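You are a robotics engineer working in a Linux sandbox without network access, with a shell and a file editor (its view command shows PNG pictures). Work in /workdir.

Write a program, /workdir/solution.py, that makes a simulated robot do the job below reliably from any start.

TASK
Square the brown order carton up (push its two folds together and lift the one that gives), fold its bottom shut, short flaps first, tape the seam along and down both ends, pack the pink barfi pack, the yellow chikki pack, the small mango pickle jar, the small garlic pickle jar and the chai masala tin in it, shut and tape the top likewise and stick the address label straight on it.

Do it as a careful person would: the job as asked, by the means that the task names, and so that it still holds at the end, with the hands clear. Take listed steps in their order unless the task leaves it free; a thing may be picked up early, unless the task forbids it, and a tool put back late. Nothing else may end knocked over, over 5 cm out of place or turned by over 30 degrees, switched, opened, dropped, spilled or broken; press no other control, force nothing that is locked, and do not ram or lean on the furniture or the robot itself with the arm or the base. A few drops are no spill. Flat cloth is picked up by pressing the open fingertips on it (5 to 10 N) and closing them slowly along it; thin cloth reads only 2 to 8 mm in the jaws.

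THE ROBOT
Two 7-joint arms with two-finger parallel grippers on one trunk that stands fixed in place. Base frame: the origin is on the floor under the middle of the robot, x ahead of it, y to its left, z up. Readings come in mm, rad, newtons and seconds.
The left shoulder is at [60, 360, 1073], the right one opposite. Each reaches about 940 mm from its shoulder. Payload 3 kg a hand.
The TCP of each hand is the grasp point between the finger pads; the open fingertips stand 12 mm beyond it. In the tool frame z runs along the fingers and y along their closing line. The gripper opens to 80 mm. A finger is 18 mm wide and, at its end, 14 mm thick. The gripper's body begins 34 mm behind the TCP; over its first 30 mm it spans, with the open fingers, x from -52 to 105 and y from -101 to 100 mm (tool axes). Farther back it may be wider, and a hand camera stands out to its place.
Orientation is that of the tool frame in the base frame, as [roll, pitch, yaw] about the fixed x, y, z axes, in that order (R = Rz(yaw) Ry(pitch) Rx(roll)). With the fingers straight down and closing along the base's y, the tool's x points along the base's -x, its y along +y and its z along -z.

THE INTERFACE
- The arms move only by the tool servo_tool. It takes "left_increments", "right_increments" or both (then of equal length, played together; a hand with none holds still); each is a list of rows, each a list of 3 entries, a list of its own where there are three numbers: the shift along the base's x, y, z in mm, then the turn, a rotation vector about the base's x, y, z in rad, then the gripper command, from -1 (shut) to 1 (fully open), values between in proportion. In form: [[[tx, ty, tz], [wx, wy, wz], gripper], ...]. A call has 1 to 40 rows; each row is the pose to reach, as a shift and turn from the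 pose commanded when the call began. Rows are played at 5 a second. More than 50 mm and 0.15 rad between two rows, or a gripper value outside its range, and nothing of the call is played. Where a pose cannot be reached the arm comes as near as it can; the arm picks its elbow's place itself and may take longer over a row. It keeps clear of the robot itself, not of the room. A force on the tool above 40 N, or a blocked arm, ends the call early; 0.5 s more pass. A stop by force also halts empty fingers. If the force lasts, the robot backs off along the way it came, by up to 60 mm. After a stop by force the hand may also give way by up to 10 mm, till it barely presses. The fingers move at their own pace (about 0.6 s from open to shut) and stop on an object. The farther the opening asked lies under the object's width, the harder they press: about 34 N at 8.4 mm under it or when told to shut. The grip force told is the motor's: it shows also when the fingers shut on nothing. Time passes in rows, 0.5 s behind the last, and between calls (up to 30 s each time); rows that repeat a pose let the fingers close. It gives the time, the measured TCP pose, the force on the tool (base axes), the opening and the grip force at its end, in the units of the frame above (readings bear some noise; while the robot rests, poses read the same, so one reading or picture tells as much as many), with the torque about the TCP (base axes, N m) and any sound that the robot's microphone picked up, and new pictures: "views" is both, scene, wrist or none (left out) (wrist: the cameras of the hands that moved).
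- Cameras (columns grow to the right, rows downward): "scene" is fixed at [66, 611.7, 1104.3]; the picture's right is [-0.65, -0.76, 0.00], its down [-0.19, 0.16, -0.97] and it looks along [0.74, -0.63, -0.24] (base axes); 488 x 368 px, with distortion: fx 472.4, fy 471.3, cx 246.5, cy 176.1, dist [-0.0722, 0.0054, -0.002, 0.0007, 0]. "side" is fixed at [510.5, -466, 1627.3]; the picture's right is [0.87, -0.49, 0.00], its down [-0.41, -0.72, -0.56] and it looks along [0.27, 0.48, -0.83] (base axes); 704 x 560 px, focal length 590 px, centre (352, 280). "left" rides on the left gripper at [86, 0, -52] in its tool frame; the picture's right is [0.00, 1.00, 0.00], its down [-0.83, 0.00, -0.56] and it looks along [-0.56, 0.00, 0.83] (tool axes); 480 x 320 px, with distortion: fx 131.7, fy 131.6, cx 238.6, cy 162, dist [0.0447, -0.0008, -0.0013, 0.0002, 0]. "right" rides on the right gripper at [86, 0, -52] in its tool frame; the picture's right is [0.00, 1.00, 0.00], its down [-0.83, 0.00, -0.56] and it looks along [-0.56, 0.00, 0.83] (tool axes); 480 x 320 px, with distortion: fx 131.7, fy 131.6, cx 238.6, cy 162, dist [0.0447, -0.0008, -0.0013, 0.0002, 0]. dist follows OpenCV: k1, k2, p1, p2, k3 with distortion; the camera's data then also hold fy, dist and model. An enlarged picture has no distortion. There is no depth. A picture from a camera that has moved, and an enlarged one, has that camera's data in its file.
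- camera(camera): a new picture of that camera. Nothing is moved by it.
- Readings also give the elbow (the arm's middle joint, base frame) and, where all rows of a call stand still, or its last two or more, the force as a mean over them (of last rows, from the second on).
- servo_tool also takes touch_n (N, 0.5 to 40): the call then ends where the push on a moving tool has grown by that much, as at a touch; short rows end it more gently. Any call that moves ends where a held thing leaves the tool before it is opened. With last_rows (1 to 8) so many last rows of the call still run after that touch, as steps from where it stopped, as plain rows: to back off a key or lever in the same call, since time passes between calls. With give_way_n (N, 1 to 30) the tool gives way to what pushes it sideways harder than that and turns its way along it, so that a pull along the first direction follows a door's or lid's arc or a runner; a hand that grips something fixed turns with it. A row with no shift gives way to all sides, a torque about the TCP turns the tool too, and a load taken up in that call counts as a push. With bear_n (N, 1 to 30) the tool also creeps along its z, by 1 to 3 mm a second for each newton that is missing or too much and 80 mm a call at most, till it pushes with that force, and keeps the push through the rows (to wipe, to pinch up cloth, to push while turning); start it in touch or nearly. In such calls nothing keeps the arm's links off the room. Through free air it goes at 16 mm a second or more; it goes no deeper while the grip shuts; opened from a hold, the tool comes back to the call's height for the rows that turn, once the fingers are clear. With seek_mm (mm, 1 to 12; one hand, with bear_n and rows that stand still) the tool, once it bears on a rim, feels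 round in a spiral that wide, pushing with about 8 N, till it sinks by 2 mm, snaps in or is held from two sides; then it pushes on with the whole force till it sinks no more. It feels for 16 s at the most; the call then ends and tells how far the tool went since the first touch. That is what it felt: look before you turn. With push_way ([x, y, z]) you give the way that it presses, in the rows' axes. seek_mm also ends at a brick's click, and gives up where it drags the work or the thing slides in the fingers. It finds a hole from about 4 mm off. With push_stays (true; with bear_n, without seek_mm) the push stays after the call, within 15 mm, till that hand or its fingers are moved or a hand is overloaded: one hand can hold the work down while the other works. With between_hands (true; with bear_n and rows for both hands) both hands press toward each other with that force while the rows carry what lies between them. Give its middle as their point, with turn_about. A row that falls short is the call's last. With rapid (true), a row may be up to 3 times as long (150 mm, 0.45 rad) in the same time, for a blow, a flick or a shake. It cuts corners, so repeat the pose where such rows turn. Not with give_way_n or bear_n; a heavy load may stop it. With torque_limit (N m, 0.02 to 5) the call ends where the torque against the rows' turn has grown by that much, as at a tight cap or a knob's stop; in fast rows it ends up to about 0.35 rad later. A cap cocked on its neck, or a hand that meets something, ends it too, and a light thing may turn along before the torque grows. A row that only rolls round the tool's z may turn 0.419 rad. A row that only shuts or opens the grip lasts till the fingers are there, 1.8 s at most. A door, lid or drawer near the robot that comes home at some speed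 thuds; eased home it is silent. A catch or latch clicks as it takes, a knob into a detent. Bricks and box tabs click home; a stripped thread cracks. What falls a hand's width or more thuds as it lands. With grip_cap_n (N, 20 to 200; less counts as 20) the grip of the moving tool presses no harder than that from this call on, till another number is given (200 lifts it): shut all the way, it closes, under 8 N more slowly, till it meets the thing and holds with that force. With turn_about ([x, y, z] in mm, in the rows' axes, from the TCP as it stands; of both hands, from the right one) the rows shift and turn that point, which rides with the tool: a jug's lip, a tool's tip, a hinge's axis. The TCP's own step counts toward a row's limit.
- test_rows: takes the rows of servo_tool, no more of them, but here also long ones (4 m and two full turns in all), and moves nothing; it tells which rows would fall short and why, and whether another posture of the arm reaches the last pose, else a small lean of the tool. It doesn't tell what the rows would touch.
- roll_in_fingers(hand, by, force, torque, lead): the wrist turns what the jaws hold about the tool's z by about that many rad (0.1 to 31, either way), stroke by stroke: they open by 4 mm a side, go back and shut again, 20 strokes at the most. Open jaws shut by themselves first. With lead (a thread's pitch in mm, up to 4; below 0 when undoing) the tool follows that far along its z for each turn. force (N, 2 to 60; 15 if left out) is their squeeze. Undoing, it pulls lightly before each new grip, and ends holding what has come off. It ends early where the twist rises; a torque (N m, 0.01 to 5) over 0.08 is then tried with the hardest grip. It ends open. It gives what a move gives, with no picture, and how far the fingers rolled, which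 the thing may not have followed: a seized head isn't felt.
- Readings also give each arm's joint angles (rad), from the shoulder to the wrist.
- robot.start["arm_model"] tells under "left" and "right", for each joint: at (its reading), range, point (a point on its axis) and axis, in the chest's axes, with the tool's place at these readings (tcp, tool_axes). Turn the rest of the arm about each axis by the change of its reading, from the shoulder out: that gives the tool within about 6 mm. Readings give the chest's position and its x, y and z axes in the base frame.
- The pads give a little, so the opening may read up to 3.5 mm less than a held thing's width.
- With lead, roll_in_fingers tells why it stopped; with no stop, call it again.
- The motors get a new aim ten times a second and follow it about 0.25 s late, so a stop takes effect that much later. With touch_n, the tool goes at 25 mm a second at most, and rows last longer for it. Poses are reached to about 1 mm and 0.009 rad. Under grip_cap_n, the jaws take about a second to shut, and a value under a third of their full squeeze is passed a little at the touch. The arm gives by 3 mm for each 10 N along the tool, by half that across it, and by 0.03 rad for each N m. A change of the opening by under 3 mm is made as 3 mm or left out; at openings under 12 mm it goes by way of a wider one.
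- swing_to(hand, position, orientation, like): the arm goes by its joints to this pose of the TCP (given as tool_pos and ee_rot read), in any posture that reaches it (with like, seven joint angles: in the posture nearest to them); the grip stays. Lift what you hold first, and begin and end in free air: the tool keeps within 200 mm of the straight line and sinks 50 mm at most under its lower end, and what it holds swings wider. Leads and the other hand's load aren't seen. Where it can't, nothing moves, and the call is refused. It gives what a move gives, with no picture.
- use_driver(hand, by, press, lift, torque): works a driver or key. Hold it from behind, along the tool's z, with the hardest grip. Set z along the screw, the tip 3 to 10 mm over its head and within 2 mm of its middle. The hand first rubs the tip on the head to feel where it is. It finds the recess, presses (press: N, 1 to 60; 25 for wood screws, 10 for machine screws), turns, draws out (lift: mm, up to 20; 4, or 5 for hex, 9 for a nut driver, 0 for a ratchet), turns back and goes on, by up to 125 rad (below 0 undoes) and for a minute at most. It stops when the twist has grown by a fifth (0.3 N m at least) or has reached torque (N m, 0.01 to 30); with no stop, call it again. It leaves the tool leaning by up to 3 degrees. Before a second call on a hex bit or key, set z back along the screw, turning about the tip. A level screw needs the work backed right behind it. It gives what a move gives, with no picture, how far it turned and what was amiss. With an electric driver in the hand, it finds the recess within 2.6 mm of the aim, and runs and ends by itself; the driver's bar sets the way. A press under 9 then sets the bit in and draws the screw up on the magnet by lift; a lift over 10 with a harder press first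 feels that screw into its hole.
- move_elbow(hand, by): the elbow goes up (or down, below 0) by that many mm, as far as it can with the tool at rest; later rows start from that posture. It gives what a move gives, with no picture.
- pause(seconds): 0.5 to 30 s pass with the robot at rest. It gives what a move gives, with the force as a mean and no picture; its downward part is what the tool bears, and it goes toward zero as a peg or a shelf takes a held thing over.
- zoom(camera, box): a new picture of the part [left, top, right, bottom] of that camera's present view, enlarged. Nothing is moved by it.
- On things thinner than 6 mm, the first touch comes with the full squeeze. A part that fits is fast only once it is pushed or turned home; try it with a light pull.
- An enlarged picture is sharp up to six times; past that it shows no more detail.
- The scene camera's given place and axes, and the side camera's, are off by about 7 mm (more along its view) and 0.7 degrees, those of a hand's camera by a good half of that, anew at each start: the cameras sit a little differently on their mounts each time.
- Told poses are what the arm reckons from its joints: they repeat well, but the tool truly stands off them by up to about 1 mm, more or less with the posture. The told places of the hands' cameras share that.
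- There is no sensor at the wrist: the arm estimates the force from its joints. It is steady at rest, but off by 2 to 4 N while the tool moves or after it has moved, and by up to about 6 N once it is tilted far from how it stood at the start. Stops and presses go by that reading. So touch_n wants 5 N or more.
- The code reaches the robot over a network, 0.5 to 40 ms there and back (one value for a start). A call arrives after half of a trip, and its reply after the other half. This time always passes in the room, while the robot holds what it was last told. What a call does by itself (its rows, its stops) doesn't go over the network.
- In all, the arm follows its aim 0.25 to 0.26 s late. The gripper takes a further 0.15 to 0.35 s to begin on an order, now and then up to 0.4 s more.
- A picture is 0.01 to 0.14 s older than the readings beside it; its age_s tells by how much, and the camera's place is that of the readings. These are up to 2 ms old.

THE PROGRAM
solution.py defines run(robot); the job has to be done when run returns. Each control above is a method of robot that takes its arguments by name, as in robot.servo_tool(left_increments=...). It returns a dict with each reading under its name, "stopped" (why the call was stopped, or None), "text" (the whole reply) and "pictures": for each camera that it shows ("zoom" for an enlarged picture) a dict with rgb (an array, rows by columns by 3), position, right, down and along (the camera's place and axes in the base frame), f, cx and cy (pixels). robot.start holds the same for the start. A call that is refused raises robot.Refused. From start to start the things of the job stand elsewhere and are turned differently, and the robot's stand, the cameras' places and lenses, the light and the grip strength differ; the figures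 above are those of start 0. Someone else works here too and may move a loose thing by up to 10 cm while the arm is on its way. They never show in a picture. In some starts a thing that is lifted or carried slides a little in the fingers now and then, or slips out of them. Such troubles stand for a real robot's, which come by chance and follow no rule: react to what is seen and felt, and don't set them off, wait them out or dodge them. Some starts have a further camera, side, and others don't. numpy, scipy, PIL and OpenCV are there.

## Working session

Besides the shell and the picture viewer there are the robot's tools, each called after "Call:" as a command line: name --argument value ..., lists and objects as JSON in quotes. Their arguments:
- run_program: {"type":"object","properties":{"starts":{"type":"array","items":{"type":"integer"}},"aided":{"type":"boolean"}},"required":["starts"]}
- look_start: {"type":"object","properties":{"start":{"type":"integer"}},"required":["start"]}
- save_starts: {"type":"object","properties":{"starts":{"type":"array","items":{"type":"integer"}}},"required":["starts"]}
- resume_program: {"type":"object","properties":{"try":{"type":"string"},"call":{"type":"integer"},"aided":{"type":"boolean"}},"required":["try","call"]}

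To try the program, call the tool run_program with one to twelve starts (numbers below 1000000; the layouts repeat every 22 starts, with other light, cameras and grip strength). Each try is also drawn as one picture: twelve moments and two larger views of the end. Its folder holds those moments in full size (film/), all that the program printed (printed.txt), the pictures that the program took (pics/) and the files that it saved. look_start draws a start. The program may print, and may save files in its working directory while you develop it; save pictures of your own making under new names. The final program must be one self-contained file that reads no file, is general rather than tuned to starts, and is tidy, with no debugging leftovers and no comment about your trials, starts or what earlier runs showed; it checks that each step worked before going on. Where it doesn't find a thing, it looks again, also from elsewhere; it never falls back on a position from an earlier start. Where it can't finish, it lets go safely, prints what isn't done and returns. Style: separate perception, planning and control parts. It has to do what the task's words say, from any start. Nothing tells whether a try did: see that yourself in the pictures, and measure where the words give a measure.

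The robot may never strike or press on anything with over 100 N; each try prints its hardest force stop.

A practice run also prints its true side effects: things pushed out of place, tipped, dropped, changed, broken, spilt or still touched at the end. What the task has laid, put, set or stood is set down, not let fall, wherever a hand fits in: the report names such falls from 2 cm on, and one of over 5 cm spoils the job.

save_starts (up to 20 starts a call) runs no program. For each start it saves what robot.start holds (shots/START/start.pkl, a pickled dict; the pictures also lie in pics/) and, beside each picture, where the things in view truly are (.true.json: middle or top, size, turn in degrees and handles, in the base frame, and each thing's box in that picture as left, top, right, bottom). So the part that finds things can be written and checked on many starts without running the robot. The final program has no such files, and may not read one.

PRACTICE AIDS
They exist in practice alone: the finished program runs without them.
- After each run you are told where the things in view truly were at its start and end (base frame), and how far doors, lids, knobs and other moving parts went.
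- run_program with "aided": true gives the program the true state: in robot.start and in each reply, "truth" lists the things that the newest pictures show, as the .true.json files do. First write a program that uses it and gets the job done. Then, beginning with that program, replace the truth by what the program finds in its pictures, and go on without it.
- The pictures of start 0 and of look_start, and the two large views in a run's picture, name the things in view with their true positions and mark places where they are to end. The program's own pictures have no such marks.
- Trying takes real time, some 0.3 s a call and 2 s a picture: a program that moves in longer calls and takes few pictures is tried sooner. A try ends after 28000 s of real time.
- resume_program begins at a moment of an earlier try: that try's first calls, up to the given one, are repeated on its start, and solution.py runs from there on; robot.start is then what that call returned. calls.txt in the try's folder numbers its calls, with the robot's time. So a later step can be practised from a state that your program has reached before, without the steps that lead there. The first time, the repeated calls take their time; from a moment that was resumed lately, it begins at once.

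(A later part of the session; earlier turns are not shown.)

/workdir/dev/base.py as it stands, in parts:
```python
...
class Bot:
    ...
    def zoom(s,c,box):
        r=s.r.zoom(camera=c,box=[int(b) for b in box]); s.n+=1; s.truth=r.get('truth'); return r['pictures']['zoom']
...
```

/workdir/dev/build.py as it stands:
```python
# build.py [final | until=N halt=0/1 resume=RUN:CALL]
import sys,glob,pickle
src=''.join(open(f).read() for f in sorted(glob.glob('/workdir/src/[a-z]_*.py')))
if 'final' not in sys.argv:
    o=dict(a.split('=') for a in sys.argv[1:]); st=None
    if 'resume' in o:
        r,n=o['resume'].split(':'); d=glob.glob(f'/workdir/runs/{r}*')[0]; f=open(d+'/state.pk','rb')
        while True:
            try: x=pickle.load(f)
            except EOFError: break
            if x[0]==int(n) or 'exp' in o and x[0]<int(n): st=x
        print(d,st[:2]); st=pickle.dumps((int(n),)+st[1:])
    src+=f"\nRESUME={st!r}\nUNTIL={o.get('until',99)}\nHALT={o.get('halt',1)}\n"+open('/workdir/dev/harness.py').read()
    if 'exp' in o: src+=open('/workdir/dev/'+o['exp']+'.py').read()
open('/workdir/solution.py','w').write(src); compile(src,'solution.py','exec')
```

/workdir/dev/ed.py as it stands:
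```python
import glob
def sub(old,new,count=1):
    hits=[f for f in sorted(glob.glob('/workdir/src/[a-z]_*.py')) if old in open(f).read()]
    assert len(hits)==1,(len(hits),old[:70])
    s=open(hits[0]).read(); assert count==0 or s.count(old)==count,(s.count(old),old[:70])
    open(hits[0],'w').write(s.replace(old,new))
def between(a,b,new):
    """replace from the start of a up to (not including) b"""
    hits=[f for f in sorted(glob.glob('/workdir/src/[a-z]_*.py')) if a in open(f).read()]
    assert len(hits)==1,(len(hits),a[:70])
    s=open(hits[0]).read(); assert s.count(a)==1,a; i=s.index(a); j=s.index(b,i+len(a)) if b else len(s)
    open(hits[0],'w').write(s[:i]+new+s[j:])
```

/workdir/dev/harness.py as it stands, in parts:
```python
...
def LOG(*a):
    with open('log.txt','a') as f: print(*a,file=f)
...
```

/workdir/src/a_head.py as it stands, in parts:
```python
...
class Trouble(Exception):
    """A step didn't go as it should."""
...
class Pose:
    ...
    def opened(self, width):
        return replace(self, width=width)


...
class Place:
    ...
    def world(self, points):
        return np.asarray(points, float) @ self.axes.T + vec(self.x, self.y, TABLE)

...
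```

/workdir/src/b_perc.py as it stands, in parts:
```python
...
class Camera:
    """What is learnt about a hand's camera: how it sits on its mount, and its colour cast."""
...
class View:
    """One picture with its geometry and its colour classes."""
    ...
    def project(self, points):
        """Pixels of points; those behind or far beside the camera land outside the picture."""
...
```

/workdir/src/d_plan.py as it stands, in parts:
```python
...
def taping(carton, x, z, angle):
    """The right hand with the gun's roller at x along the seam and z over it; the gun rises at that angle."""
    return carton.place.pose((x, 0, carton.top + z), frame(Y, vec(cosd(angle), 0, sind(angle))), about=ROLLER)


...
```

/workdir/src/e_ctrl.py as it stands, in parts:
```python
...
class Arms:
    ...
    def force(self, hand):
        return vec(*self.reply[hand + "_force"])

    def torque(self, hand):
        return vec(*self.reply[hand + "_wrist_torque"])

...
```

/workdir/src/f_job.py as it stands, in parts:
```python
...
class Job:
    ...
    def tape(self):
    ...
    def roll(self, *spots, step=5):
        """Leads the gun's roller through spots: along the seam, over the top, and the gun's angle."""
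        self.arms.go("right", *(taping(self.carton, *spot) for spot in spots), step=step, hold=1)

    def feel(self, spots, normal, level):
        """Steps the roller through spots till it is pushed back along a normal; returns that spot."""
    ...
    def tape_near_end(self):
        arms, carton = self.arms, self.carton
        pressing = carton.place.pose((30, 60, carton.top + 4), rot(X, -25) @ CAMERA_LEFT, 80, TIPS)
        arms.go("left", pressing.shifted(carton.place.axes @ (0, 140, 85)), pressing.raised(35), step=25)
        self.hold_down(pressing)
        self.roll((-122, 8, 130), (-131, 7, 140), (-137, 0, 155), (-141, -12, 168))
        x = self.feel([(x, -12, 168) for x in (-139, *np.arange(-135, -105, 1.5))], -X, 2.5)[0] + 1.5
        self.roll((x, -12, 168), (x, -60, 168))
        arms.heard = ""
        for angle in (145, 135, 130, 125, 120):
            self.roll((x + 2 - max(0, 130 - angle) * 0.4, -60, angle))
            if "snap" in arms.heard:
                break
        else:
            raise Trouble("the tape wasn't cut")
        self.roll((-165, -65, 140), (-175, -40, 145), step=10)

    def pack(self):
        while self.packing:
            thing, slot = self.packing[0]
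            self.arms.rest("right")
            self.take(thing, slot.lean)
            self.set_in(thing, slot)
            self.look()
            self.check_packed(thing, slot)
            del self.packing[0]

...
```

Call:
resume_program --try "065_start5" --call 111 --aided true

```text
start 5: the program ran to its end; ended at 416 s after 48 calls; force stops 0; side effects: order carton back bottom is still touched; order tape gun is still touched; picture: runs/069_start5/film.png
truly, at the start (base frame, mm): brown order carton middle [722.0, 62.0, 742.0], turned -87.0 degrees; pink barfi pack middle [788.0, 357.0, 758.0], turned 7.0 degrees; brown order carton inside top [678.0, 60.0, 828.0], turned -87.0 degrees; yellow chikki pack middle [899.0, 223.0, 755.0], turned -20.0 degrees; small mango pickle jar middle [659.0, 239.0, 761.0], turned -73.0 degrees; small garlic pickle jar middle [633.0, 341.0, 761.0], turned -88.0 degrees; chai masala tin middle [750.0, 252.0, 761.0], turned -93.0 degrees; address label middle [911.0, -274.0, 815.0], turned -82.0 degrees; brown order carton back bottom flap middle [637.0, -113.0, 752.0], turned to 0.0 degrees (shut 90.0, open 0.0); brown order carton right bottom flap middle [642.0, -147.0, 745.0], turned to -0.0 degrees (shut 90.0, open 0.0); brown order carton back wall middle [730.0, -108.0, 752.0], turned to 178.0 degrees (shut 90.0, open 0.0); brown order carton right wall middle [732.0, -143.0, 745.0], turned to 2.0 degrees (shut 90.0, open 0.0); brown order carton front bottom flap middle [628.0, 57.0, 742.0], turned to 0.0 degrees (shut 90.0, open 0.0); brown order carton left bottom flap middle [630.0, 92.0, 749.0], turned to 0.0 degrees (shut 90.0, open 0.0); brown order carton back top flap middle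 [824.0, -103.0, 752.0], turned to 0.0 degrees (shut 90.0, open 0.0); brown order carton right top flap middle [822.0, -139.0, 745.0], turned to -0.0 degrees (shut 90.0, open 0.0)
truly, at the end (base frame, mm): brown order carton middle [641.0, -140.0, 876.0], turned -20.0 degrees; pink barfi pack middle [788.0, 357.0, 758.0], turned 7.0 degrees; brown order carton inside top [672.0, -59.0, 921.0], turned -20.0 degrees; yellow chikki pack middle [899.0, 223.0, 755.0], turned -20.0 degrees; small mango pickle jar middle [659.0, 239.0, 761.0], turned -73.0 degrees; small garlic pickle jar middle [633.0, 341.0, 761.0], turned -88.0 degrees; chai masala tin middle [750.0, 252.0, 761.0], turned -93.0 degrees; address label middle [911.0, -274.0, 815.0], turned -82.0 degrees; brown order carton back bottom flap middle [688.0, -18.0, 927.0], turned to 90.3 degrees (shut 90.0, open 0.0); red tape gun middle [516.0, 2.0, 1016.0], turned -21.0 degrees; brown order carton back wall middle [703.0, 22.0, 876.0], turned to 90.3 degrees (shut 90.0, open 0.0); brown order carton right bottom flap middle [746.0, -86.0, 923.0], turned to 90.0 degrees (shut 90.0, open 0.0); brown order carton front bottom flap middle [656.0, -100.0, 927.0], turned to 90.2 degrees (shut 90.0, open 0.0); brown order carton left bottom flap middle [598.0, -31.0, 923.0], turned to 90.0 degrees (shut 90.0, open 0.0); brown order carton back top flap middle [702.0, 22.0, 783.0], turned to 0.9 degrees (shut 90.0, open 0.0); brown order carton left wall middle [558.0, -16.0, 876.0], turned to 89.7 degrees (shut 90.0, open 0.0)
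truly, parts that move: brown order carton back bottom flap turns from 90 (shut) to 0 (open) degrees: 0 at the start, 0 to 90.3 on the way, 90.3 at the end; brown order carton right bottom flap turns from 90 (shut) to 0 (open) degrees: -0 at the start, -0 to 90 on the way, 90 at the end; brown order carton back wall turns from 90 (shut) to 0 (open) degrees: 178 at the start, 90.3 to 178 on the way, 90.3 at the end; brown order carton right wall turns from 90 (shut) to 0 (open) degrees: 2 at the start, 2 to 89.7 on the way, 89.7 at the end; brown order carton front bottom flap turns from 90 (shut) to 0 (open) degrees: 0 at the start, 0 to 90.3 on the way, 90.2 at the end; brown order carton left bottom flap turns from 90 (shut) to 0 (open) degrees: 0 at the start, 0 to 90 on the way, 90 at the end; brown order carton back top flap turns from 90 (shut) to 0 (open) degrees: 0 at the start, 0 to 1 on the way, 0.9 at the end; brown order carton right top flap turns from 90 (shut) to 0 (open) degrees: -0 at the start, -0 to -0 on the way, -0 at the end
TROUBLE tape the bottom 159 the tape wasn't cut
```

```bash
cd /workdir; cut -c1-200 $(ls -d runs/* | tail -1)/log.txt | grep -v 'travel\|quarter' | tail -n +6
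```

```text
#125 t335 tape>take_gun r[ 690.1 -494.7  766.1] F[-0.6 -1.2  0.5] w52.1 
#126 t337 take_gun>grip r[ 689.7 -494.7  766.5] F[-0.6 -1.2  0.7] w27.1 g0.1 
#127 t339 tape>take_gun r[ 708.  -491.4  766.6] F[-1.4 -1.6  1.7] w27.1 
#128 t341 take_gun>grip r[ 707.6 -491.6  766.2] F[ 0.4 -1.3  1. ] w22.1 g23.0 M[0.01, 0.06, -0.14] 
#129 t344 tape>take_gun r[ 707.9 -491.8 1016.4] F[ 0.  -0.8 -4. ] w22.1 M[-0.16, 0.12, 0.1] 
#130 t349 tape>tape_far_end r[ 802.4 -265.5 1154.6] F[-1.3 -2.1 -2.7] w21.8 M[0.05, 0.08, -0.04] 
#131 t352 tape>tape_far_end r[ 890.8 -138.2 1024.2] F[-2.  -2.3 -2.8] w21.8 M[-0.18, 0.15, 0.08] 
#132 t353 tape_far_end>feel r[ 885.6 -135.6 1024.4] F[-1.5 -1.6 -2.7] w21.8 M[-0.02, 0.15, 0.11] 
#133 t354 tape_far_end>feel r[ 882.5 -134.9 1024.5] F[-1.6 -1.2 -2.8] w21.8 M[0.02, 0.25, -0.02] 
#134 t355 tape_far_end>feel r[ 880.7 -134.3 1024.1] F[ 0.3 -2.1 -2.5] w22.1 M[-0.07, 0.03, 0.05] 
#135 t356 tape_far_end>feel r[ 878.5 -134.  1024.1] F[ 2.5 -2.3 -2.5] w22.1 M[-0.07, -0.12, -0.01] 
#136 t359 tape_far_end>roll r[ 872.  -131.1 1066.5] F[ 3.5 -3.3 -3.2] w22.4 M[-0.27, -0.23, 0.07] heard: rip, rip
#137 t364 tape_far_end>roll r[ 823.4 -112.8 1114.9] F[ 0.3 -1.7 -2.8] w22.1 M[0.09, 0.23, 0.12] 
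#138 t365 tape_seam>feel r[ 823.6 -112.6 1111.9] F[-0.2 -1.6 -3.2] w22.1 M[0.14, 0.3, 0.18] 
#139 t366 tape_seam>feel r[ 823.9 -112.3 1107.7] F[-0.1 -1.7 -1.5] w22.1 M[-0.06, 0.34, 0.15] heard: rip
#140 t367 tape_seam>feel r[ 824.  -112.7 1107.3] F[ 0.4 -1.5  3.5] w22.1 M[0.02, 0.49, 0.12] 
#141 t368 tape_seam>feel r[ 823.5 -112.6 1107.2] F[ 0.8 -1.8  5.5] w22.1 M[-0.01, 0.53, 0.19] 
#142 t371 tape_seam>roll r[ 748.3  -84.3 1107.4] F[ 0.6 -1.8  7.2] w22.1 M[0.12, 0.62, -0.04] heard: rip, rip
#143 t375 tape_seam>release_seam l[ 663.7  158.  1022.5] F[-1.2 -0.8 -2.4] w79.9 
#144 t376 release_seam>lift l[ 664.2  157.5 1022.8] F[-1.2 -0.8 -2.4] w79.9 
#145 t383 tape_seam>roll r[ 512.3    4.4 1101.9] F[ 0.  -1.1  8.5] w22.1 M[-0.13, -0.47, -0.05] heard: rip, rip, rip, rip
#146 t387 tape>tape_near_end l[720.   -5.8 979.4] F[-2.1 -0.6  0.6] w79.9 
#147 t389 tape_near_end>hold_down l[719.8  -7.  946.3] F[-3.2  0.7  0.5] w79.9 
#148 t391 hold_down>bear l[720.1  -7.  944.2] F[-10.9   3.3  24.9] w79.9 
#149 t399 tape_near_end>roll r[390.3  50.  984.2] F[-0.8 -1.4 -3.1] w22.1 M[0.02, 0.47, 0.01] 
#150 t400 tape_near_end>feel r[391.7  49.5 984.7] F[-1.  -0.9 -3.5] w22.1 M[-0.06, 0.4, -0.11] 
#151 t401 tape_near_end>feel r[395.5  48.5 984.3] F[-1.  -0.9 -3.2] w22.1 M[0.04, 0.38, -0.08] 
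#152 t402 tape_near_end>feel r[396.7  48.  983.7] F[-2.3 -0.2 -3. ] w22.1 M[0.13, 0.55, 0.06] 
#153 t403 tape_near_end>feel r[397.2  47.9 984.5] F[-4.   0.5 -2.8] w22.1 M[0.11, 0.58, 0.0] heard: rip
#154 t406 tape_near_end>roll r[398.7  47.8 936.5] F[-5.6  0.9 -1.3] w22.1 M[0.05, 0.69, -0.07] heard: rip
#155 t410 tape_near_end>roll r[438.2  32.5 993. ] F[-2.4 -1.3 -3.1] w22.4 M[-0.05, 0.36, -0.09] 
#156 t412 tape_near_end>roll r[ 460.2   24.  1011.8] F[-1.9 -2.  -3.3] w22.4 M[0.18, 0.36, -0.22] 
#157 t414 tape_near_end>roll r[ 471.6   20.1 1019.8] F[-4.6 -1.2 -1.9] w22.4 M[0.07, 0.46, -0.17] 
#158 t415 tape_near_end>roll r[ 480.5   17.4 1027.1] F[-8.1 -0.2  0. ] w22.4 M[0.2, 0.84, -0.12] 
#159 t416 tape_near_end>roll r[ 491.4   13.4 1033.8] F[-8.6  1.1  3.2] w23.1 M[-0.01, 0.93, -0.14] 
!! the tape wasn't cut
== end #159 t416
```

```bash
cd /workdir; grep -l snap runs/*/printed.txt | tr '\n' ' '; for f in $(grep -l snap runs/0[0-4]*/printed.txt runs/05[0-4]*/printed.txt); do echo; echo $f; grep -B7 -A1 snap $f | cut -c1-170; done; for f in e18 e19; do echo "--- $f"; cut -c1-200 dev/$f.py | head -24; done; grep -n "def gun" -A4 dev/*.py | head -12
```

```text
runs/049_start0/printed.txt runs/058_start0/printed.txt runs/062_start13/printed.txt 
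runs/049_start0/printed.txt
#150 t=367 l [735.4 -47.4 941.1] e[-1.   1.  -2.9] a0.3 F[-2.7  0.4 20.1] w79.8  
#151 t=371 r [ 399.3   40.5 1034.3] e[-0.8 -0.6 -3.9] a0.9 F[-1.1 -1.2 -5.2] w21.9  heard: rip
     [669.0, -71.0, 921.0] [('bac', 90.3), ('rig', 90.0), ('fro', 90.2), ('lef', 90.0)] [0.47, 0.6, 0.26] [-2.2 -0.1 20. ]
#153 t=373 r [399.7  40.4 986.8] e[-0.4 -0.7 -3.4] a0.9 F[-1.2 -0.7 -5.8] w21.9  
     [669.0, -71.0, 921.0] [('bac', 90.3), ('rig', 90.0), ('fro', 90.2), ('lef', 90.0)] [0.43, 0.54, 0.24] [-1.6 -0.6 19.8]
#155 t=375 r [ 431.6   27.5 1023.8] e[ 0.  -0.9 -3.6] a0.8 F[-1.7  2.  -5.9] w21.9  
     [669.0, -71.0, 921.0] [('bac', 90.3), ('rig', 90.0), ('fro', 90.2), ('lef', 90.0)] [0.47, 0.76, -0.11] [-1.5 -0.5 20. ]
#157 t=377 r [ 456.6   17.7 1043.8] e[-0.4 -0.4 -3. ] a0.9 F[-2.3 -0.2 -4.6] w21.9  heard: snap
     [669.0, -71.0, 921.0] [('bac', 90.3), ('rig', 90.0), ('fro', 90.2), ('lef', 90.0)] [0.28, 0.77, -0.01] [-1.2 -0.7 19.8]
--- e18
def run(robot):
    b=Bot(robot)
    b.go(right=[gun(-115,8.5,130)],step=8,hold=2)
    b.go(left=[P((40,150,100),RL),P((55,45,50),RL),P((55,45,14),RL)],step=25,quiet=True)
    b.go(left=(None,None,1),hold=6,bear_n=20,push_stays=True)
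    arc=[gun(-121.5-10.5*np.sin(np.radians(a)),-2+10.5*np.cos(np.radians(a)),135+a/90*20) for a in [0,30,60,90]]
    b.go(right=arc,step=8,hold=2); look(b,-120,0,'scene')
    b.go(right=gun(-132,-50,155),step=8,hold=2); look(b,-120,-20,'scene',size=250)
    for a in(140,130,120,110,100):
        e=np.radians(270-a); d=max(12,-(11*np.sin(e)+25*np.cos(e)))
        b.go(right=gun(-120-d,-50,a),step=8,hold=2); look(b,-120,-20,'scene',size=250)
--- e19
def run(robot):
    b=Bot(robot)
    b.go(right=[gun(-150,-50,130),gun(-170,60,130)],step=8,hold=2); look(b,-120,-20,'scene',size=250)
    b.go(left=[P((55,45,80),RL),P((0,250,150),RL)],quiet=True)
    b.go(right=[gun(-100,100,130)],step=25,hold=2,quiet=True)
    R=rot(Z,5)@DOWN
    b.go(right=[(V(650,-400,1100),R)],quiet=True); look(b,0,0,'side','scene',size=400)
    b.zoom('right',[160,100,320,320])
    p=V(767,-489,769)+rot(Z,5)@V(45,0,0)
    b.go(right=[(p+V(0,0,200),R),(p+V(0,0,20),R)],quiet=True)
    b.go(right=[(p+V(0,0,-2),R)],step=5,hold=2); b.grip('right',.3); b.go(right=(p+V(0,0,200),),quiet=True)
    Rv=C@frame(V(-.35,0,-1),x=X)
    b.go(right=[(c+C@V(150,0,130),Rv)]); b.cam('right')
dev/e15.py:5:    def gun(x,z,ang):
dev/e15.py-6-        a=np.radians(ang); R=frame(Y,x=V(np.cos(a),0,np.sin(a))); return P(V(x,0,z)-R@V(-190,-33,-2),R)
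dev/e15.py-7-    def look(x,z,*cams):
dev/e15.py-8-        for k in cams or ('side',):
dev/e15.py-9-            if k=='right': b.zoom('right',[120,160,300,320])
--
dev/e16.py:5:    def gun(x,z,ang):
dev/e16.py-6-        a=np.radians(ang); R=frame(Y,x=V(np.cos(a),0,np.sin(a))); return P(V(x,0,z)-R@V(-190,-33,-2),R)
dev/e16.py-7-    def look(x,z,*cams):
dev/e16.py-8-        for k in cams or ('side',): b.zoom_at(k,c+C@V(x,0,z),350)
dev/e16.py-9-        T=truth({'truth':b.truth}); print('    ',T.get('brown order carton inside',{}).get('top'),[(n[19:22],t['now']) for n,t in T.items() if 'bottom' in n],b.last['right_wrist_torque'],b.F('left'))
--
```

```bash
cd /workdir/dev; cat >> harness.py <<'E'
def zoom_at(a,p,size=60,cam='scene'):
    v=View(a.robot.camera(camera=cam)['pictures'][cam],Camera()); u=v.project(p)
    a.robot.zoom(camera=cam,box=[int(u[0]-size),int(u[1]-size),int(u[0]+size),int(u[1]+size)])
E
cat > x3.py <<'E'
def experiment(j):
    a=j.arms; c=j.carton; x=-130.5; a.aim['right']=taping(c,x,-60,168).opened(0)
    for ang,x in((155,-127),(145,-125),(138,-124),(134,-124),(130,-124),(126,-125),(122,-127)):
        j.roll((x,-60,ang)); LOG(ang,x,a.force('right')@c.place.axes,a.torque('right')@c.place.axes*10)
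        if ang in(145,134,126,122) or 'snap' in a.heard: zoom_at(a,c.place.world((-130,0,c.top-30)),45)
        if 'snap' in a.heard: break
E
python3 build.py resume=069_start5:154 exp=x3
```

```text
/workdir/runs/069_start5 (111, 6)
```

Call:
resume_program --try "069_start5" --call 154 --aided true

```text
start 5: the program ran to its end; ended at 414 s after 8 calls; force stops 0; side effects: order carton back bottom is still touched; order tape gun is still touched; picture: runs/070_start5/film.png
truly, at the start (base frame, mm): brown order carton middle [722.0, 62.0, 742.0], turned -87.0 degrees; pink barfi pack middle [788.0, 357.0, 758.0], turned 7.0 degrees; brown order carton inside top [678.0, 60.0, 828.0], turned -87.0 degrees; yellow chikki pack middle [899.0, 223.0, 755.0], turned -20.0 degrees; small mango pickle jar middle [659.0, 239.0, 761.0], turned -73.0 degrees; small garlic pickle jar middle [633.0, 341.0, 761.0], turned -88.0 degrees; chai masala tin middle [750.0, 252.0, 761.0], turned -93.0 degrees; address label middle [911.0, -274.0, 815.0], turned -82.0 degrees; brown order carton back bottom flap middle [637.0, -113.0, 752.0], turned to 0.0 degrees (shut 90.0, open 0.0); brown order carton right bottom flap middle [642.0, -147.0, 745.0], turned to -0.0 degrees (shut 90.0, open 0.0); brown order carton back wall middle [730.0, -108.0, 752.0], turned to 178.0 degrees (shut 90.0, open 0.0); brown order carton right wall middle [732.0, -143.0, 745.0], turned to 2.0 degrees (shut 90.0, open 0.0); brown order carton front bottom flap middle [628.0, 57.0, 742.0], turned to 0.0 degrees (shut 90.0, open 0.0); brown order carton left bottom flap middle [630.0, 92.0, 749.0], turned to 0.0 degrees (shut 90.0, open 0.0); brown order carton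 back top flap middle [824.0, -103.0, 752.0], turned to 0.0 degrees (shut 90.0, open 0.0); brown order carton right top flap middle [822.0, -139.0, 745.0], turned to -0.0 degrees (shut 90.0, open 0.0)
truly, at the end (base frame, mm): brown order carton middle [641.0, -140.0, 876.0], turned -20.0 degrees; pink barfi pack middle [788.0, 357.0, 758.0], turned 7.0 degrees; brown order carton inside top [672.0, -59.0, 921.0], turned -20.0 degrees; yellow chikki pack middle [899.0, 223.0, 755.0], turned -20.0 degrees; small mango pickle jar middle [659.0, 239.0, 761.0], turned -73.0 degrees; small garlic pickle jar middle [633.0, 341.0, 761.0], turned -88.0 degrees; chai masala tin middle [750.0, 252.0, 761.0], turned -93.0 degrees; address label middle [911.0, -274.0, 815.0], turned -82.0 degrees; brown order carton back bottom flap middle [688.0, -18.0, 927.0], turned to 90.3 degrees (shut 90.0, open 0.0); red tape gun middle [494.0, 8.0, 1003.0], turned -21.0 degrees; brown order carton back wall middle [703.0, 22.0, 876.0], turned to 90.3 degrees (shut 90.0, open 0.0); brown order carton right bottom flap middle [746.0, -86.0, 923.0], turned to 90.0 degrees (shut 90.0, open 0.0); brown order carton front bottom flap middle [656.0, -100.0, 927.0], turned to 90.2 degrees (shut 90.0, open 0.0); brown order carton left bottom flap middle [598.0, -32.0, 923.0], turned to 90.0 degrees (shut 90.0, open 0.0); brown order carton back top flap middle [702.0, 22.0, 783.0], turned to 0.8 degrees (shut 90.0, open 0.0); brown order carton left wall middle [558.0, -16.0, 876.0], turned to 89.7 degrees (shut 90.0, open 0.0)
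truly, parts that move: brown order carton back bottom flap turns from 90 (shut) to 0 (open) degrees: 0 at the start, 0 to 90.3 on the way, 90.3 at the end; brown order carton right bottom flap turns from 90 (shut) to 0 (open) degrees: -0 at the start, -0 to 90 on the way, 90 at the end; brown order carton back wall turns from 90 (shut) to 0 (open) degrees: 178 at the start, 90.3 to 178 on the way, 90.3 at the end; brown order carton right wall turns from 90 (shut) to 0 (open) degrees: 2 at the start, 2 to 89.7 on the way, 89.7 at the end; brown order carton front bottom flap turns from 90 (shut) to 0 (open) degrees: 0 at the start, 0 to 90.3 on the way, 90.2 at the end; brown order carton left bottom flap turns from 90 (shut) to 0 (open) degrees: 0 at the start, 0 to 90 on the way, 90 at the end; brown order carton back top flap turns from 90 (shut) to 0 (open) degrees: 0 at the start, 0 to 0.8 on the way, 0.8 at the end; brown order carton right top flap turns from 90 (shut) to 0 (open) degrees: -0 at the start, -0 to -0 on the way, -0 at the end
```

```bash
cd /workdir; cut -c1-200 $(ls -d runs/* | tail -1)/log.txt; python3 dev/mont.py - 2 560 zoom
```

```text
#155 t409 experiment>roll r[420.2  38.9 969.9] F[-4.6 -1.  -2.7] w22.4 M[0.02, 0.65, -0.06] 
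155 -127 [-3.9 -2.6 -2.7] [-2.1  6.2 -0.6]
#156 t411 experiment>roll r[441.2  31.2 992.6] F[-4.5 -1.6 -3.7] w22.4 M[0.13, 0.83, -0.19] 
145 -125 [-3.6 -3.1 -3.7] [-1.7  8.2 -1.9]
#159 t413 experiment>roll r[ 457.1   25.2 1006.1] F[-3.6  0.2 -4.1] w22.8 M[0.09, 0.63, -0.16] 
138 -124 [-3.4 -1.1 -4.1] [-1.4  6.2 -1.6]
#160 t414 experiment>roll r[ 466.3   21.8 1013.4] F[-4.7 -0.1 -3. ] w22.8 M[0.16, 0.8, -0.42] heard: snap
134 -124 [-4.4 -1.8 -3. ] [-1.3  8.  -4.2]
== end #162 t414
/workdir/runs/070_start5 2
```

View /tmp/a.png

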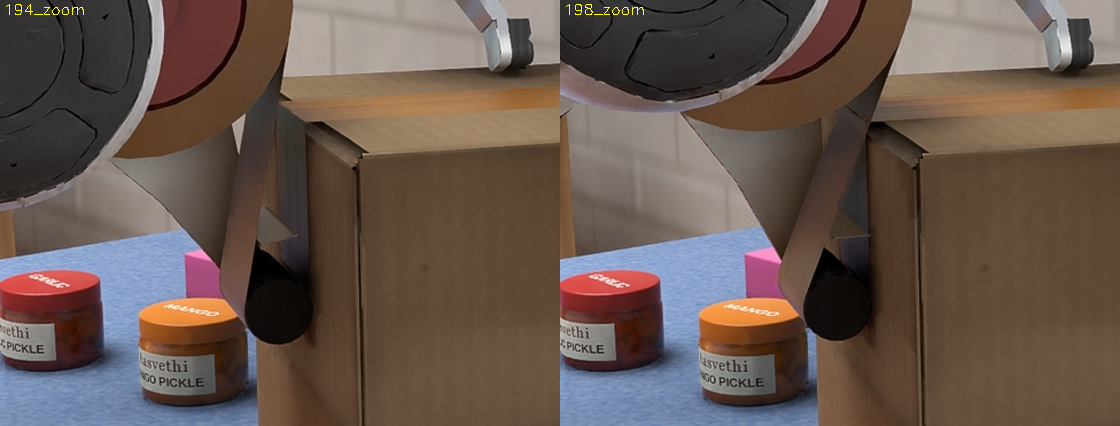

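```bash
cd /workdir/dev; python3 - <<'E'
from ed import *
between('''        x = self.feel([(x, -12, 168)''','''    def pack(self)''','''        x = self.feel([(x, -12, 168) for x in (-139, *np.arange(-135, -105, 1.5))], -X, 2.5)[0]
        self.roll((x + 2, -12, 168), (x + 2, -67, 168))
        self.cut_tape(x)
        self.roll((-165, -67, 140), (-175, -40, 145), step=10)

    def cut_tape(self, x):
        """With the roller pressed on the near end, the gun is tipped till its blade meets the tape."""
        self.arms.heard = ""
        for depth, angle in itertools.product((7, 10, 13), (145, 138, 134, 131, 128)):
            self.roll((x + depth, -67, angle))
            if "snap" in self.arms.heard:
                return
        raise Trouble("the tape wasn't cut")

''')
E
python3 build.py
```

```text
(no output)
```

Call:
run_program --starts '[0,5,11]' --aided true

```text
start 0: the program ran to its end; ended at 433 s after 169 calls; force stops 0; side effects: order carton back bottom is still touched; order tape gun is still touched; picture: runs/071_start0/film.png
truly, at the start (base frame, mm): brown order carton middle [666.0, 41.0, 742.0], turned -91.0 degrees; pink barfi pack middle [820.0, 323.0, 758.0], turned 4.0 degrees; brown order carton inside top [622.0, 42.0, 828.0], turned -91.0 degrees; yellow chikki pack middle [874.0, 240.0, 755.0], turned 12.0 degrees; small mango pickle jar middle [638.0, 236.0, 761.0], turned -77.0 degrees; small garlic pickle jar middle [715.0, 328.0, 761.0], turned -95.0 degrees; chai masala tin middle [759.0, 214.0, 761.0], turned -94.0 degrees; address label middle [885.0, -272.0, 815.0], turned -120.0 degrees; brown order carton back bottom flap middle [569.0, -127.0, 752.0], turned to 0.0 degrees (shut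 90.0, open 0.0); brown order carton right bottom flap middle [572.0, -162.0, 745.0], turned to -0.0 degrees (shut 90.0, open 0.0); brown order carton back wall middle [663.0, -129.0, 752.0], turned to 178.0 degrees (shut 90.0, open 0.0); brown order carton front bottom flap middle [573.0, 43.0, 742.0], turned to 0.0 degrees (shut 90.0, open 0.0); brown order carton right wall middle [662.0, -164.0, 745.0], turned to 2.0 degrees (shut 90.0, open 0.0); brown order carton left bottom flap middle [577.0, 78.0, 749.0], turned to 0.0 degrees (shut 90.0, open 0.0); brown order carton left wall middle [667.0, 76.0, 749.0], turned to 2.0 degrees (shut 90.0, open 0.0); brown order carton back top flap middle [757.0, -131.0, 752.0], turned to 0.0 degrees (shut 90.0, open 0.0)
truly, at the end (base frame, mm): brown order carton middle [638.0, -144.0, 876.0], turned -20.0 degrees; pink barfi pack middle [820.0, 323.0, 758.0], turned 4.0 degrees; brown order carton inside top [668.0, -62.0, 921.0], turned -20.0 degrees; yellow chikki pack middle [874.0, 240.0, 755.0], turned 12.0 degrees; small mango pickle jar middle [638.0, 236.0, 761.0], turned -77.0 degrees; small garlic pickle jar middle [715.0, 328.0, 761.0], turned -95.0 degrees; chai masala tin middle [759.0, 214.0, 761.0], turned -94.0 degrees; address label middle [885.0, -272.0, 815.0], turned -120.0 degrees; brown order carton back bottom flap middle [684.0, -22.0, 927.0], turned to 90.3 degrees (shut 90.0, open 0.0); red tape gun middle [500.0, 3.0, 1005.0], turned -21.0 degrees; brown order carton back wall middle [699.0, 19.0, 876.0], turned to 90.1 degrees (shut 90.0, open 0.0); brown order carton right bottom flap middle [742.0, -90.0, 923.0], turned to 90.0 degrees (shut 90.0, open 0.0); brown order carton front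 bottom flap middle [653.0, -103.0, 927.0], turned to 90.2 degrees (shut 90.0, open 0.0); brown order carton left bottom flap middle [595.0, -35.0, 923.0], turned to 90.0 degrees (shut 90.0, open 0.0); brown order carton right wall middle [783.0, -105.0, 876.0], turned to 89.9 degrees (shut 90.0, open 0.0); brown order carton back top flap middle [698.0, 18.0, 783.0], turned to 1.4 degrees (shut 90.0, open 0.0)
truly, parts that move: brown order carton back bottom flap turns from 90 (shut) to 0 (open) degrees: 0 at the start, 0 to 90.3 on the way, 90.3 at the end; brown order carton right bottom flap turns from 90 (shut) to 0 (open) degrees: -0 at the start, -0.1 to 116.1 on the way, 90 at the end; brown order carton back wall turns from 90 (shut) to 0 (open) degrees: 178 at the start, 47.3 to 178 on the way, 90.1 at the end; brown order carton front bottom flap turns from 90 (shut) to 0 (open) degrees: 0 at the start, 0 to 90.3 on the way, 90.2 at the end; brown order carton right wall turns from 90 (shut) to 0 (open) degrees: 2 at the start, 2 to 132.7 on the way, 89.9 at the end; brown order carton left bottom flap turns from 90 (shut) to 0 (open) degrees: 0 at the start, 0 to 115.8 on the way, 90 at the end; brown order carton left wall turns from 90 (shut) to 0 (open) degrees: 2 at the start, 2 to 132.7 on the way, 89.8 at the end; brown order carton back top flap turns from 90 (shut) to 0 (open) degrees: 0 at the start, 0 to 6.5 on the way, 1.4 at the end
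TROUBLE tape the bottom 169 the tape wasn't cut

start 5: the program ran to its end; ended at 50 s after 29 calls; force stops 1, the hardest at 40 N; side effects: none; picture: runs/071_start5/film.png
truly, at the start (base frame, mm): brown order carton middle [722.0, 62.0, 742.0], turned -87.0 degrees; pink barfi pack middle [788.0, 357.0, 758.0], turned 7.0 degrees; brown order carton inside top [678.0, 60.0, 828.0], turned -87.0 degrees; yellow chikki pack middle [899.0, 223.0, 755.0], turned -20.0 degrees; small mango pickle jar middle [659.0, 239.0, 761.0], turned -73.0 degrees; small garlic pickle jar middle [633.0, 341.0, 761.0], turned -88.0 degrees; chai masala tin middle [750.0, 252.0, 761.0], turned -93.0 degrees; address label middle [911.0, -274.0, 815.0], turned -82.0 degrees; brown order carton back bottom flap middle [637.0, -113.0, 752.0], turned to 0.0 degrees (shut 90.0, open 0.0); brown order carton right bottom flap middle [642.0, -147.0, 745.0], turned to -0.0 degrees (shut 90.0, open 0.0); brown order carton back wall middle [730.0, -108.0, 752.0], turned to 178.0 degrees (shut 90.0, open 0.0); brown order carton right wall middle [732.0, -143.0, 745.0], turned to 2.0 degrees (shut 90.0, open 0.0); brown order carton front bottom flap middle [628.0, 57.0, 742.0], turned to 0.0 degrees (shut 90.0, open 0.0); brown order carton left bottom flap middle [630.0, 92.0, 749.0], turned to 0.0 degrees (shut 90.0, open 0.0); brown order carton back top flap middle [824.0, -103.0, 752.0], turned to 0.0 degrees (shut 90.0, open 0.0); brown order carton right top flap middle [822.0, -139.0, 745.0], turned to -0.0 degrees (shut 90.0, open 0.0)
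truly, at the end (base frame, mm): brown order carton middle [700.0, 37.0, 742.0], turned -89.0 degrees; pink barfi pack middle [788.0, 357.0, 758.0], turned 7.0 degrees; brown order carton inside top [656.0, 36.0, 828.0], turned -89.0 degrees; yellow chikki pack middle [899.0, 223.0, 755.0], turned -20.0 degrees; small mango pickle jar middle [659.0, 239.0, 761.0], turned -73.0 degrees; small garlic pickle jar middle [633.0, 341.0, 761.0], turned -88.0 degrees; chai masala tin middle [750.0, 252.0, 761.0], turned -93.0 degrees; address label middle [911.0, -274.0, 815.0], turned -82.0 degrees; brown order carton left wall middle [700.0, 72.0, 749.0], turned to 2.0 degrees (shut 90.0, open 0.0); brown order carton right wall middle [703.0, -169.0, 745.0], turned to 2.0 degrees (shut 90.0, open 0.0); brown order carton left bottom flap middle [610.0, 71.0, 749.0], turned to 0.0 degrees (shut 90.0, open 0.0); brown order carton left top flap middle [790.0, 73.0, 749.0], turned to 0.0 degrees (shut 90.0, open 0.0); brown order carton right top flap middle [793.0, -167.0, 745.0], turned to -0.0 degrees (shut 90.0, open 0.0); brown order carton right bottom flap middle [613.0, -169.0, 745.0], turned to 0.0 degrees (shut 90.0, open 0.0); brown order carton back wall middle [702.0, -133.0, 752.0], turned to 178.0 degrees (shut 90.0, open 0.0); brown order carton front bottom flap middle [606.0, 36.0, 742.0], turned to 0.1 degrees (shut 90.0, open 0.0)
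truly, parts that move: brown order carton back bottom flap turns from 90 (shut) to 0 (open) degrees: 0 at the start, 0 to 0 on the way, 0 at the end; brown order carton right bottom flap turns from 90 (shut) to 0 (open) degrees: -0 at the start, -0 to -0 on the way, 0 at the end; brown order carton back wall turns from 90 (shut) to 0 (open) degrees: 178 at the start, 178 to 178 on the way, 178 at the end; brown order carton right wall turns from 90 (shut) to 0 (open) degrees: 2 at the start, 2 to 2 on the way, 2 at the end; brown order carton front bottom flap turns from 90 (shut) to 0 (open) degrees: 0 at the start, 0 to 0.1 on the way, 0.1 at the end; brown order carton left bottom flap turns from 90 (shut) to 0 (open) degrees: 0 at the start, 0 to 0 on the way, 0 at the end; brown order carton back top flap turns from 90 (shut) to 0 (open) degrees: 0 at the start, 0 to 0 on the way, 0 at the end; brown order carton right top flap turns from 90 (shut) to 0 (open) degrees: -0 at the start, -0 to -0 on the way, -0 at the end
TROUBLE square the carton up 29 stopped in row 5 (left hand): the force on the tool passed its limit at 40 N (the readings are from after the stop); the commanded pose is now the measured one

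start 11: the program ran to its end; ended at 434 s after 168 calls; force stops 0; side effects: order carton back bottom is still touched; order tape gun is still touched; picture: runs/071_start11/film.png
truly, at the start (base frame, mm): brown order carton middle [696.0, 47.0, 742.0], turned -92.0 degrees; pink barfi pack middle [760.0, 356.0, 758.0], turned 24.0 degrees; brown order carton inside top [651.0, 49.0, 828.0], turned -92.0 degrees; yellow chikki pack middle [857.0, 216.0, 755.0], turned 0.0 degrees; small mango pickle jar middle [651.0, 247.0, 761.0], turned -72.0 degrees; small garlic pickle jar middle [603.0, 350.0, 761.0], turned -116.0 degrees; chai masala tin middle [763.0, 227.0, 761.0], turned -79.0 degrees; address label middle [799.0, -324.0, 815.0], turned -89.0 degrees; brown order carton back wall middle [689.0, -122.0, 752.0], turned to 178.0 degrees (shut 90.0, open 0.0); brown order carton back bottom flap middle [595.0, -118.0, 752.0], turned to 0.0 degrees (shut 90.0, open 0.0); brown order carton right bottom flap middle [597.0, -154.0, 745.0], turned to -0.0 degrees (shut 90.0, open 0.0); brown order carton back top flap middle [782.0, -126.0, 752.0], turned to 0.0 degrees (shut 90.0, open 0.0); brown order carton left bottom flap middle [607.0, 86.0, 749.0], turned to 0.0 degrees (shut 90.0, open 0.0); brown order carton front bottom flap middle [602.0, 51.0, 742.0], turned to 0.0 degrees (shut 90.0, open 0.0); brown order carton left wall middle [697.0, 82.0, 749.0], turned to 2.0 degrees (shut 90.0, open 0.0); label feeder middle [825.0, -323.0, 777.0], turned -89.0 degrees
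truly, at the end (base frame, mm): brown order carton middle [644.0, -146.0, 876.0], turned -19.0 degrees; pink barfi pack middle [760.0, 356.0, 758.0], turned 24.0 degrees; brown order carton inside top [673.0, -64.0, 921.0], turned -19.0 degrees; yellow chikki pack middle [857.0, 216.0, 755.0], turned 0.0 degrees; small mango pickle jar middle [651.0, 247.0, 761.0], turned -72.0 degrees; small garlic pickle jar middle [603.0, 350.0, 761.0], turned -116.0 degrees; chai masala tin middle [763.0, 227.0, 761.0], turned -79.0 degrees; address label middle [799.0, -324.0, 815.0], turned -89.0 degrees; brown order carton back bottom flap middle [687.0, -23.0, 927.0], turned to 90.3 degrees (shut 90.0, open 0.0); red tape gun middle [502.0, 0.0, 1004.0], turned -20.0 degrees; brown order carton back wall middle [702.0, 18.0, 876.0], turned to 90.2 degrees (shut 90.0, open 0.0); brown order carton right bottom flap middle [747.0, -90.0, 923.0], turned to 90.0 degrees (shut 90.0, open 0.0); brown order carton front bottom flap middle [659.0, -105.0, 927.0], turned to 90.2 degrees (shut 90.0, open 0.0); brown order carton left bottom flap middle [599.0, -38.0, 923.0], turned to 90.0 degrees (shut 90.0, open 0.0); brown order carton back top flap middle [701.0, 17.0, 783.0], turned to 1.7 degrees (shut 90.0, open 0.0); brown order carton left wall middle [558.0, -24.0, 876.0], turned to 89.9 degrees (shut 90.0, open 0.0)
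truly, parts that move: brown order carton back wall turns from 90 (shut) to 0 (open) degrees: 178 at the start, 47.4 to 178 on the way, 90.2 at the end; brown order carton back bottom flap turns from 90 (shut) to 0 (open) degrees: 0 at the start, -0.1 to 90.3 on the way, 90.3 at the end; brown order carton right bottom flap turns from 90 (shut) to 0 (open) degrees: -0 at the start, -0 to 116.2 on the way, 90 at the end; brown order carton back top flap turns from 90 (shut) to 0 (open) degrees: 0 at the start, -0.7 to 4.5 on the way, 1.7 at the end; brown order carton left bottom flap turns from 90 (shut) to 0 (open) degrees: 0 at the start, 0 to 116.2 on the way, 90 at the end; brown order carton front bottom flap turns from 90 (shut) to 0 (open) degrees: 0 at the start, -0.1 to 90.3 on the way, 90.2 at the end; brown order carton left wall turns from 90 (shut) to 0 (open) degrees: 2 at the start, 2 to 132.6 on the way, 89.9 at the end; brown order carton front top flap turns from 90 (shut) to 0 (open) degrees: 0 at the start, 0 to 5.7 on the way, 0.9 at the end
TROUBLE tape the bottom 168 the tape wasn't cut
```

```bash
cd /workdir; grep 'take_gun>grip\|near_end\|cut_tape' runs/071_start0/log.txt | cut -c1-150 | sed 's/ t[0-9]* [a-z_>]* / /' | tail -24;  grep 'take_gun>grip\|cut_tape' runs/071_start11/log.txt | cut -c1-150 | sed 's/ t[0-9]* [a-z_>]* / /' | head -12; tail -7 runs/071_start5/log.txt | cut -c1-220; grep -A3 '^#28' runs/065_start5/log.txt | cut -c1-200
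```

```text
#126 r[ 820.9 -484.   766.9] F[-1.  -1.2 -2.3] w26.7 g0.0 
#128 r[ 839.6 -482.2  766.8] F[ 1.2 -1.1 -1.7] w21.9 g33.8 M[0.1, 0.02, -0.07] 
#147 l[716.1  -9.6 979.9] F[ 1.1  1.6 -2.6] w79.8 
#148 l[715.7  -9.6 947. ] F[ 1.8 -1.2 -3. ] w79.8 
#150 r[385.1  45.8 984.6] F[-1.  -1.  -6.3] w21.9 M[0.48, 0.3, 0.01] 
#151 r[386.6  45.2 985. ] F[-0.6 -0.9 -6.4] w21.9 M[0.4, 0.3, -0.04] 
#152 r[390.1  44.  984.5] F[-0.7 -0.9 -5.7] w21.9 M[0.28, 0.35, -0.05] 
#153 r[390.8  44.3 984.2] F[-3.6  0.4 -5.9] w21.9 M[0.32, 0.54, -0.06] 
#154 r[392.1  43.2 929.6] F[-7.5  0.5 -4.5] w21.9 M[0.35, 0.77, 0.03] heard: rip, rip
#155 r[433.8  27.8 986.2] F[-5.1  0.5 -5.7] w22.3 M[0.43, 0.78, -0.16] 
#156 r[449.4  21.9 999.9] F[-4.8  1.6 -6.4] w22.3 M[0.37, 0.6, -0.25] 
#157 r[ 457.2   19.7 1007.1] F[-6.1  2.7 -2.3] w22.3 M[0.28, 0.62, -0.15] 
#158 r[ 462.7   18.2 1012.3] F[-10.    4.1   0.9] w22.3 M[0.25, 0.9, -0.04] 
#159 r[ 469.1   16.3 1017.9] F[-14.8   4.9   4.4] w22.5 M[0.21, 0.93, -0.25] 
#160 r[437.5  26.4 985.9] F[-3.2 -1.  -5.5] w22.5 M[0.44, 0.67, 0.07] 
#161 r[452.3  21.1 999.8] F[-3.1 -0.4 -5. ] w22.5 M[0.26, 0.76, -0.02] 
#162 r[ 459.8   18.9 1007.5] F[-8.5  2.7 -3.3] w22.5 M[0.36, 0.73, -0.21] 
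#163 r[ 464.8   17.5 1012.8] F[-13.6   2.4   0.1] w22.5 M[0.4, 0.83, -0.15] 
#164 r[ 471.1   16.3 1018.1] F[-15.7   3.4   3.1] w22.8 M[0.4, 0.86, 0.0] 
#165 r[439.4  25.7 986. ] F[-3.4 -0.2 -6.3] w23.0 M[0.67, 0.6, 0.22] 
#166 r[ 454.8   20.1 1000. ] F[-2.   0.6 -6.1] w23.0 M[0.39, 0.56, 0.02] 
#167 r[ 461.3   18.7 1007.5] F[-8.8  4.2 -3.1] w23.0 M[0.53, 0.72, 0.03] 
#168 r[ 466.7   17.7 1012.9] F[-13.5   4.5   2. ] w23.0 M[0.41, 1.03, -0.09] 
#169 r[ 473.9   15.3 1019.3] F[-15.8   3.6   6.5] w23.5 M[0.41, 0.75, -0.04] 
#126 r[ 704.4 -473.9  766.8] F[0.9 2.6 0.9] w26.9 g0.2 
#128 r[ 722.3 -474.1  766. ] F[-0.5  0.1 -0.9] w21.8 g44.5 M[0.01, 0.12, 0.12] 
#154 r[434.8  24.8 985.3] F[-7.1  2.4 -8.8] w21.8 M[0.57, 0.87, -0.13] 
#155 r[450.1  18.9 999.3] F[-4.8  2.8 -6.6] w21.8 M[0.48, 0.83, 0.03] 
#156 r[ 458.9   16.3 1006.3] F[-8.9  3.4 -4.6] w21.8 M[0.32, 0.73, -0.2] 
#157 r[ 464.    15.2 1011.9] F[-16.    6.7   2.9] w21.8 M[0.06, 0.85, -0.34] 
#158 r[ 470.    14.1 1017.2] F[-17.8   5.5   3.1] w21.8 M[0.24, 1.07, -0.17] 
#159 r[438.1  23.3 985.3] F[-4.5  1.4 -4.7] w22.2 M[0.35, 0.99, 0.28] 
#160 r[453.1  17.8 998.6] F[-5.   3.3 -6.1] w22.2 M[0.45, 0.81, -0.01] 
#161 r[ 460.9   15.8 1007. ] F[-11.2   4.8  -3. ] w22.2 M[0.35, 0.58, -0.33] 
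#162 r[ 465.8   14.8 1012.3] F[-16.1   7.4   0.1] w22.2 M[0.35, 1.0, -0.17] 
#163 r[ 472.    13.  1017.7] F[-21.2   8.2   4. ] w22.2 M[0.32, 1.21, -0.29] 
  find_carton  -> (700.6,-48.6,0.7) skew2.3 [ 0.  -0.4 -0.   0.2] | C[700.0, 37.0, 742.0]y-89.0t0 in[656.0, 36.0, 828.0]y-89.0 bwa=178 lwa=2 rwa=2 | pics [25, 26] 0.3s
  plan_squaring -> [(700.6,-48.6,0.7) 108] 0.1s
#27 t46 travel>lift l[ 668.3   76.2 1059.7] F[-2.3  0.2 -1.6] w79.9 r[ 721.  -180.5 1059.4] F[-0.3 -1.5  0. ] w79.9 
#28 t48 square_up>travel l[698.  174.2 813.7] F[-1.2 -1.9 -0.9] w47.9 r[ 704.  -272.5  814.1] F[ 0.  -1.1  0.9] w47.9 
#29 t50 g>square_up l[697.7 172.5 753.3] F[-1.8 -0.1  0.1] w47.9 r[ 703.7 -270.3  754.7] F[-0.1 -0.3  0.3] w47.9 stopped in row 5 (left hand): the force on the tool passed its limit at 40 N (the readings are from after t
!! stopped in row 5 (left hand): the force on the tool passed its limit at 40 N (the readings are from after the stop); the commanded pose is now the measured one
== end #29 t50
#28 t48 square_up>travel l[698.1 173.8 813.7] F[-1.2 -1.9 -1. ] w47.9 r[ 703.7 -273.5  814. ] F[ 0.  -1.1  0.8] w47.9 
#29 t50 g>square_up l[698.2 165.2 754.1] F[-1.3 -0.3  0.2] w47.9 r[ 704.  -265.3  754.6] F[-0.6 -1.4 -0.2] w47.9 
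#30 t52 g>square_up l[700.4 164.6 754.2] F[-2.9 26.7  3.2] w48.2 r[ 705.  -264.1  755. ] F[  0.3 -29.2   1.1] w47.9 
#31 t57 g>square_up l[698.4 166.4 753.9] F[-1.8  3.1  0. ] w47.9 r[ 703.2 -221.8  867.2] F[ 0.3 -4.1  0.6] w47.9 
```

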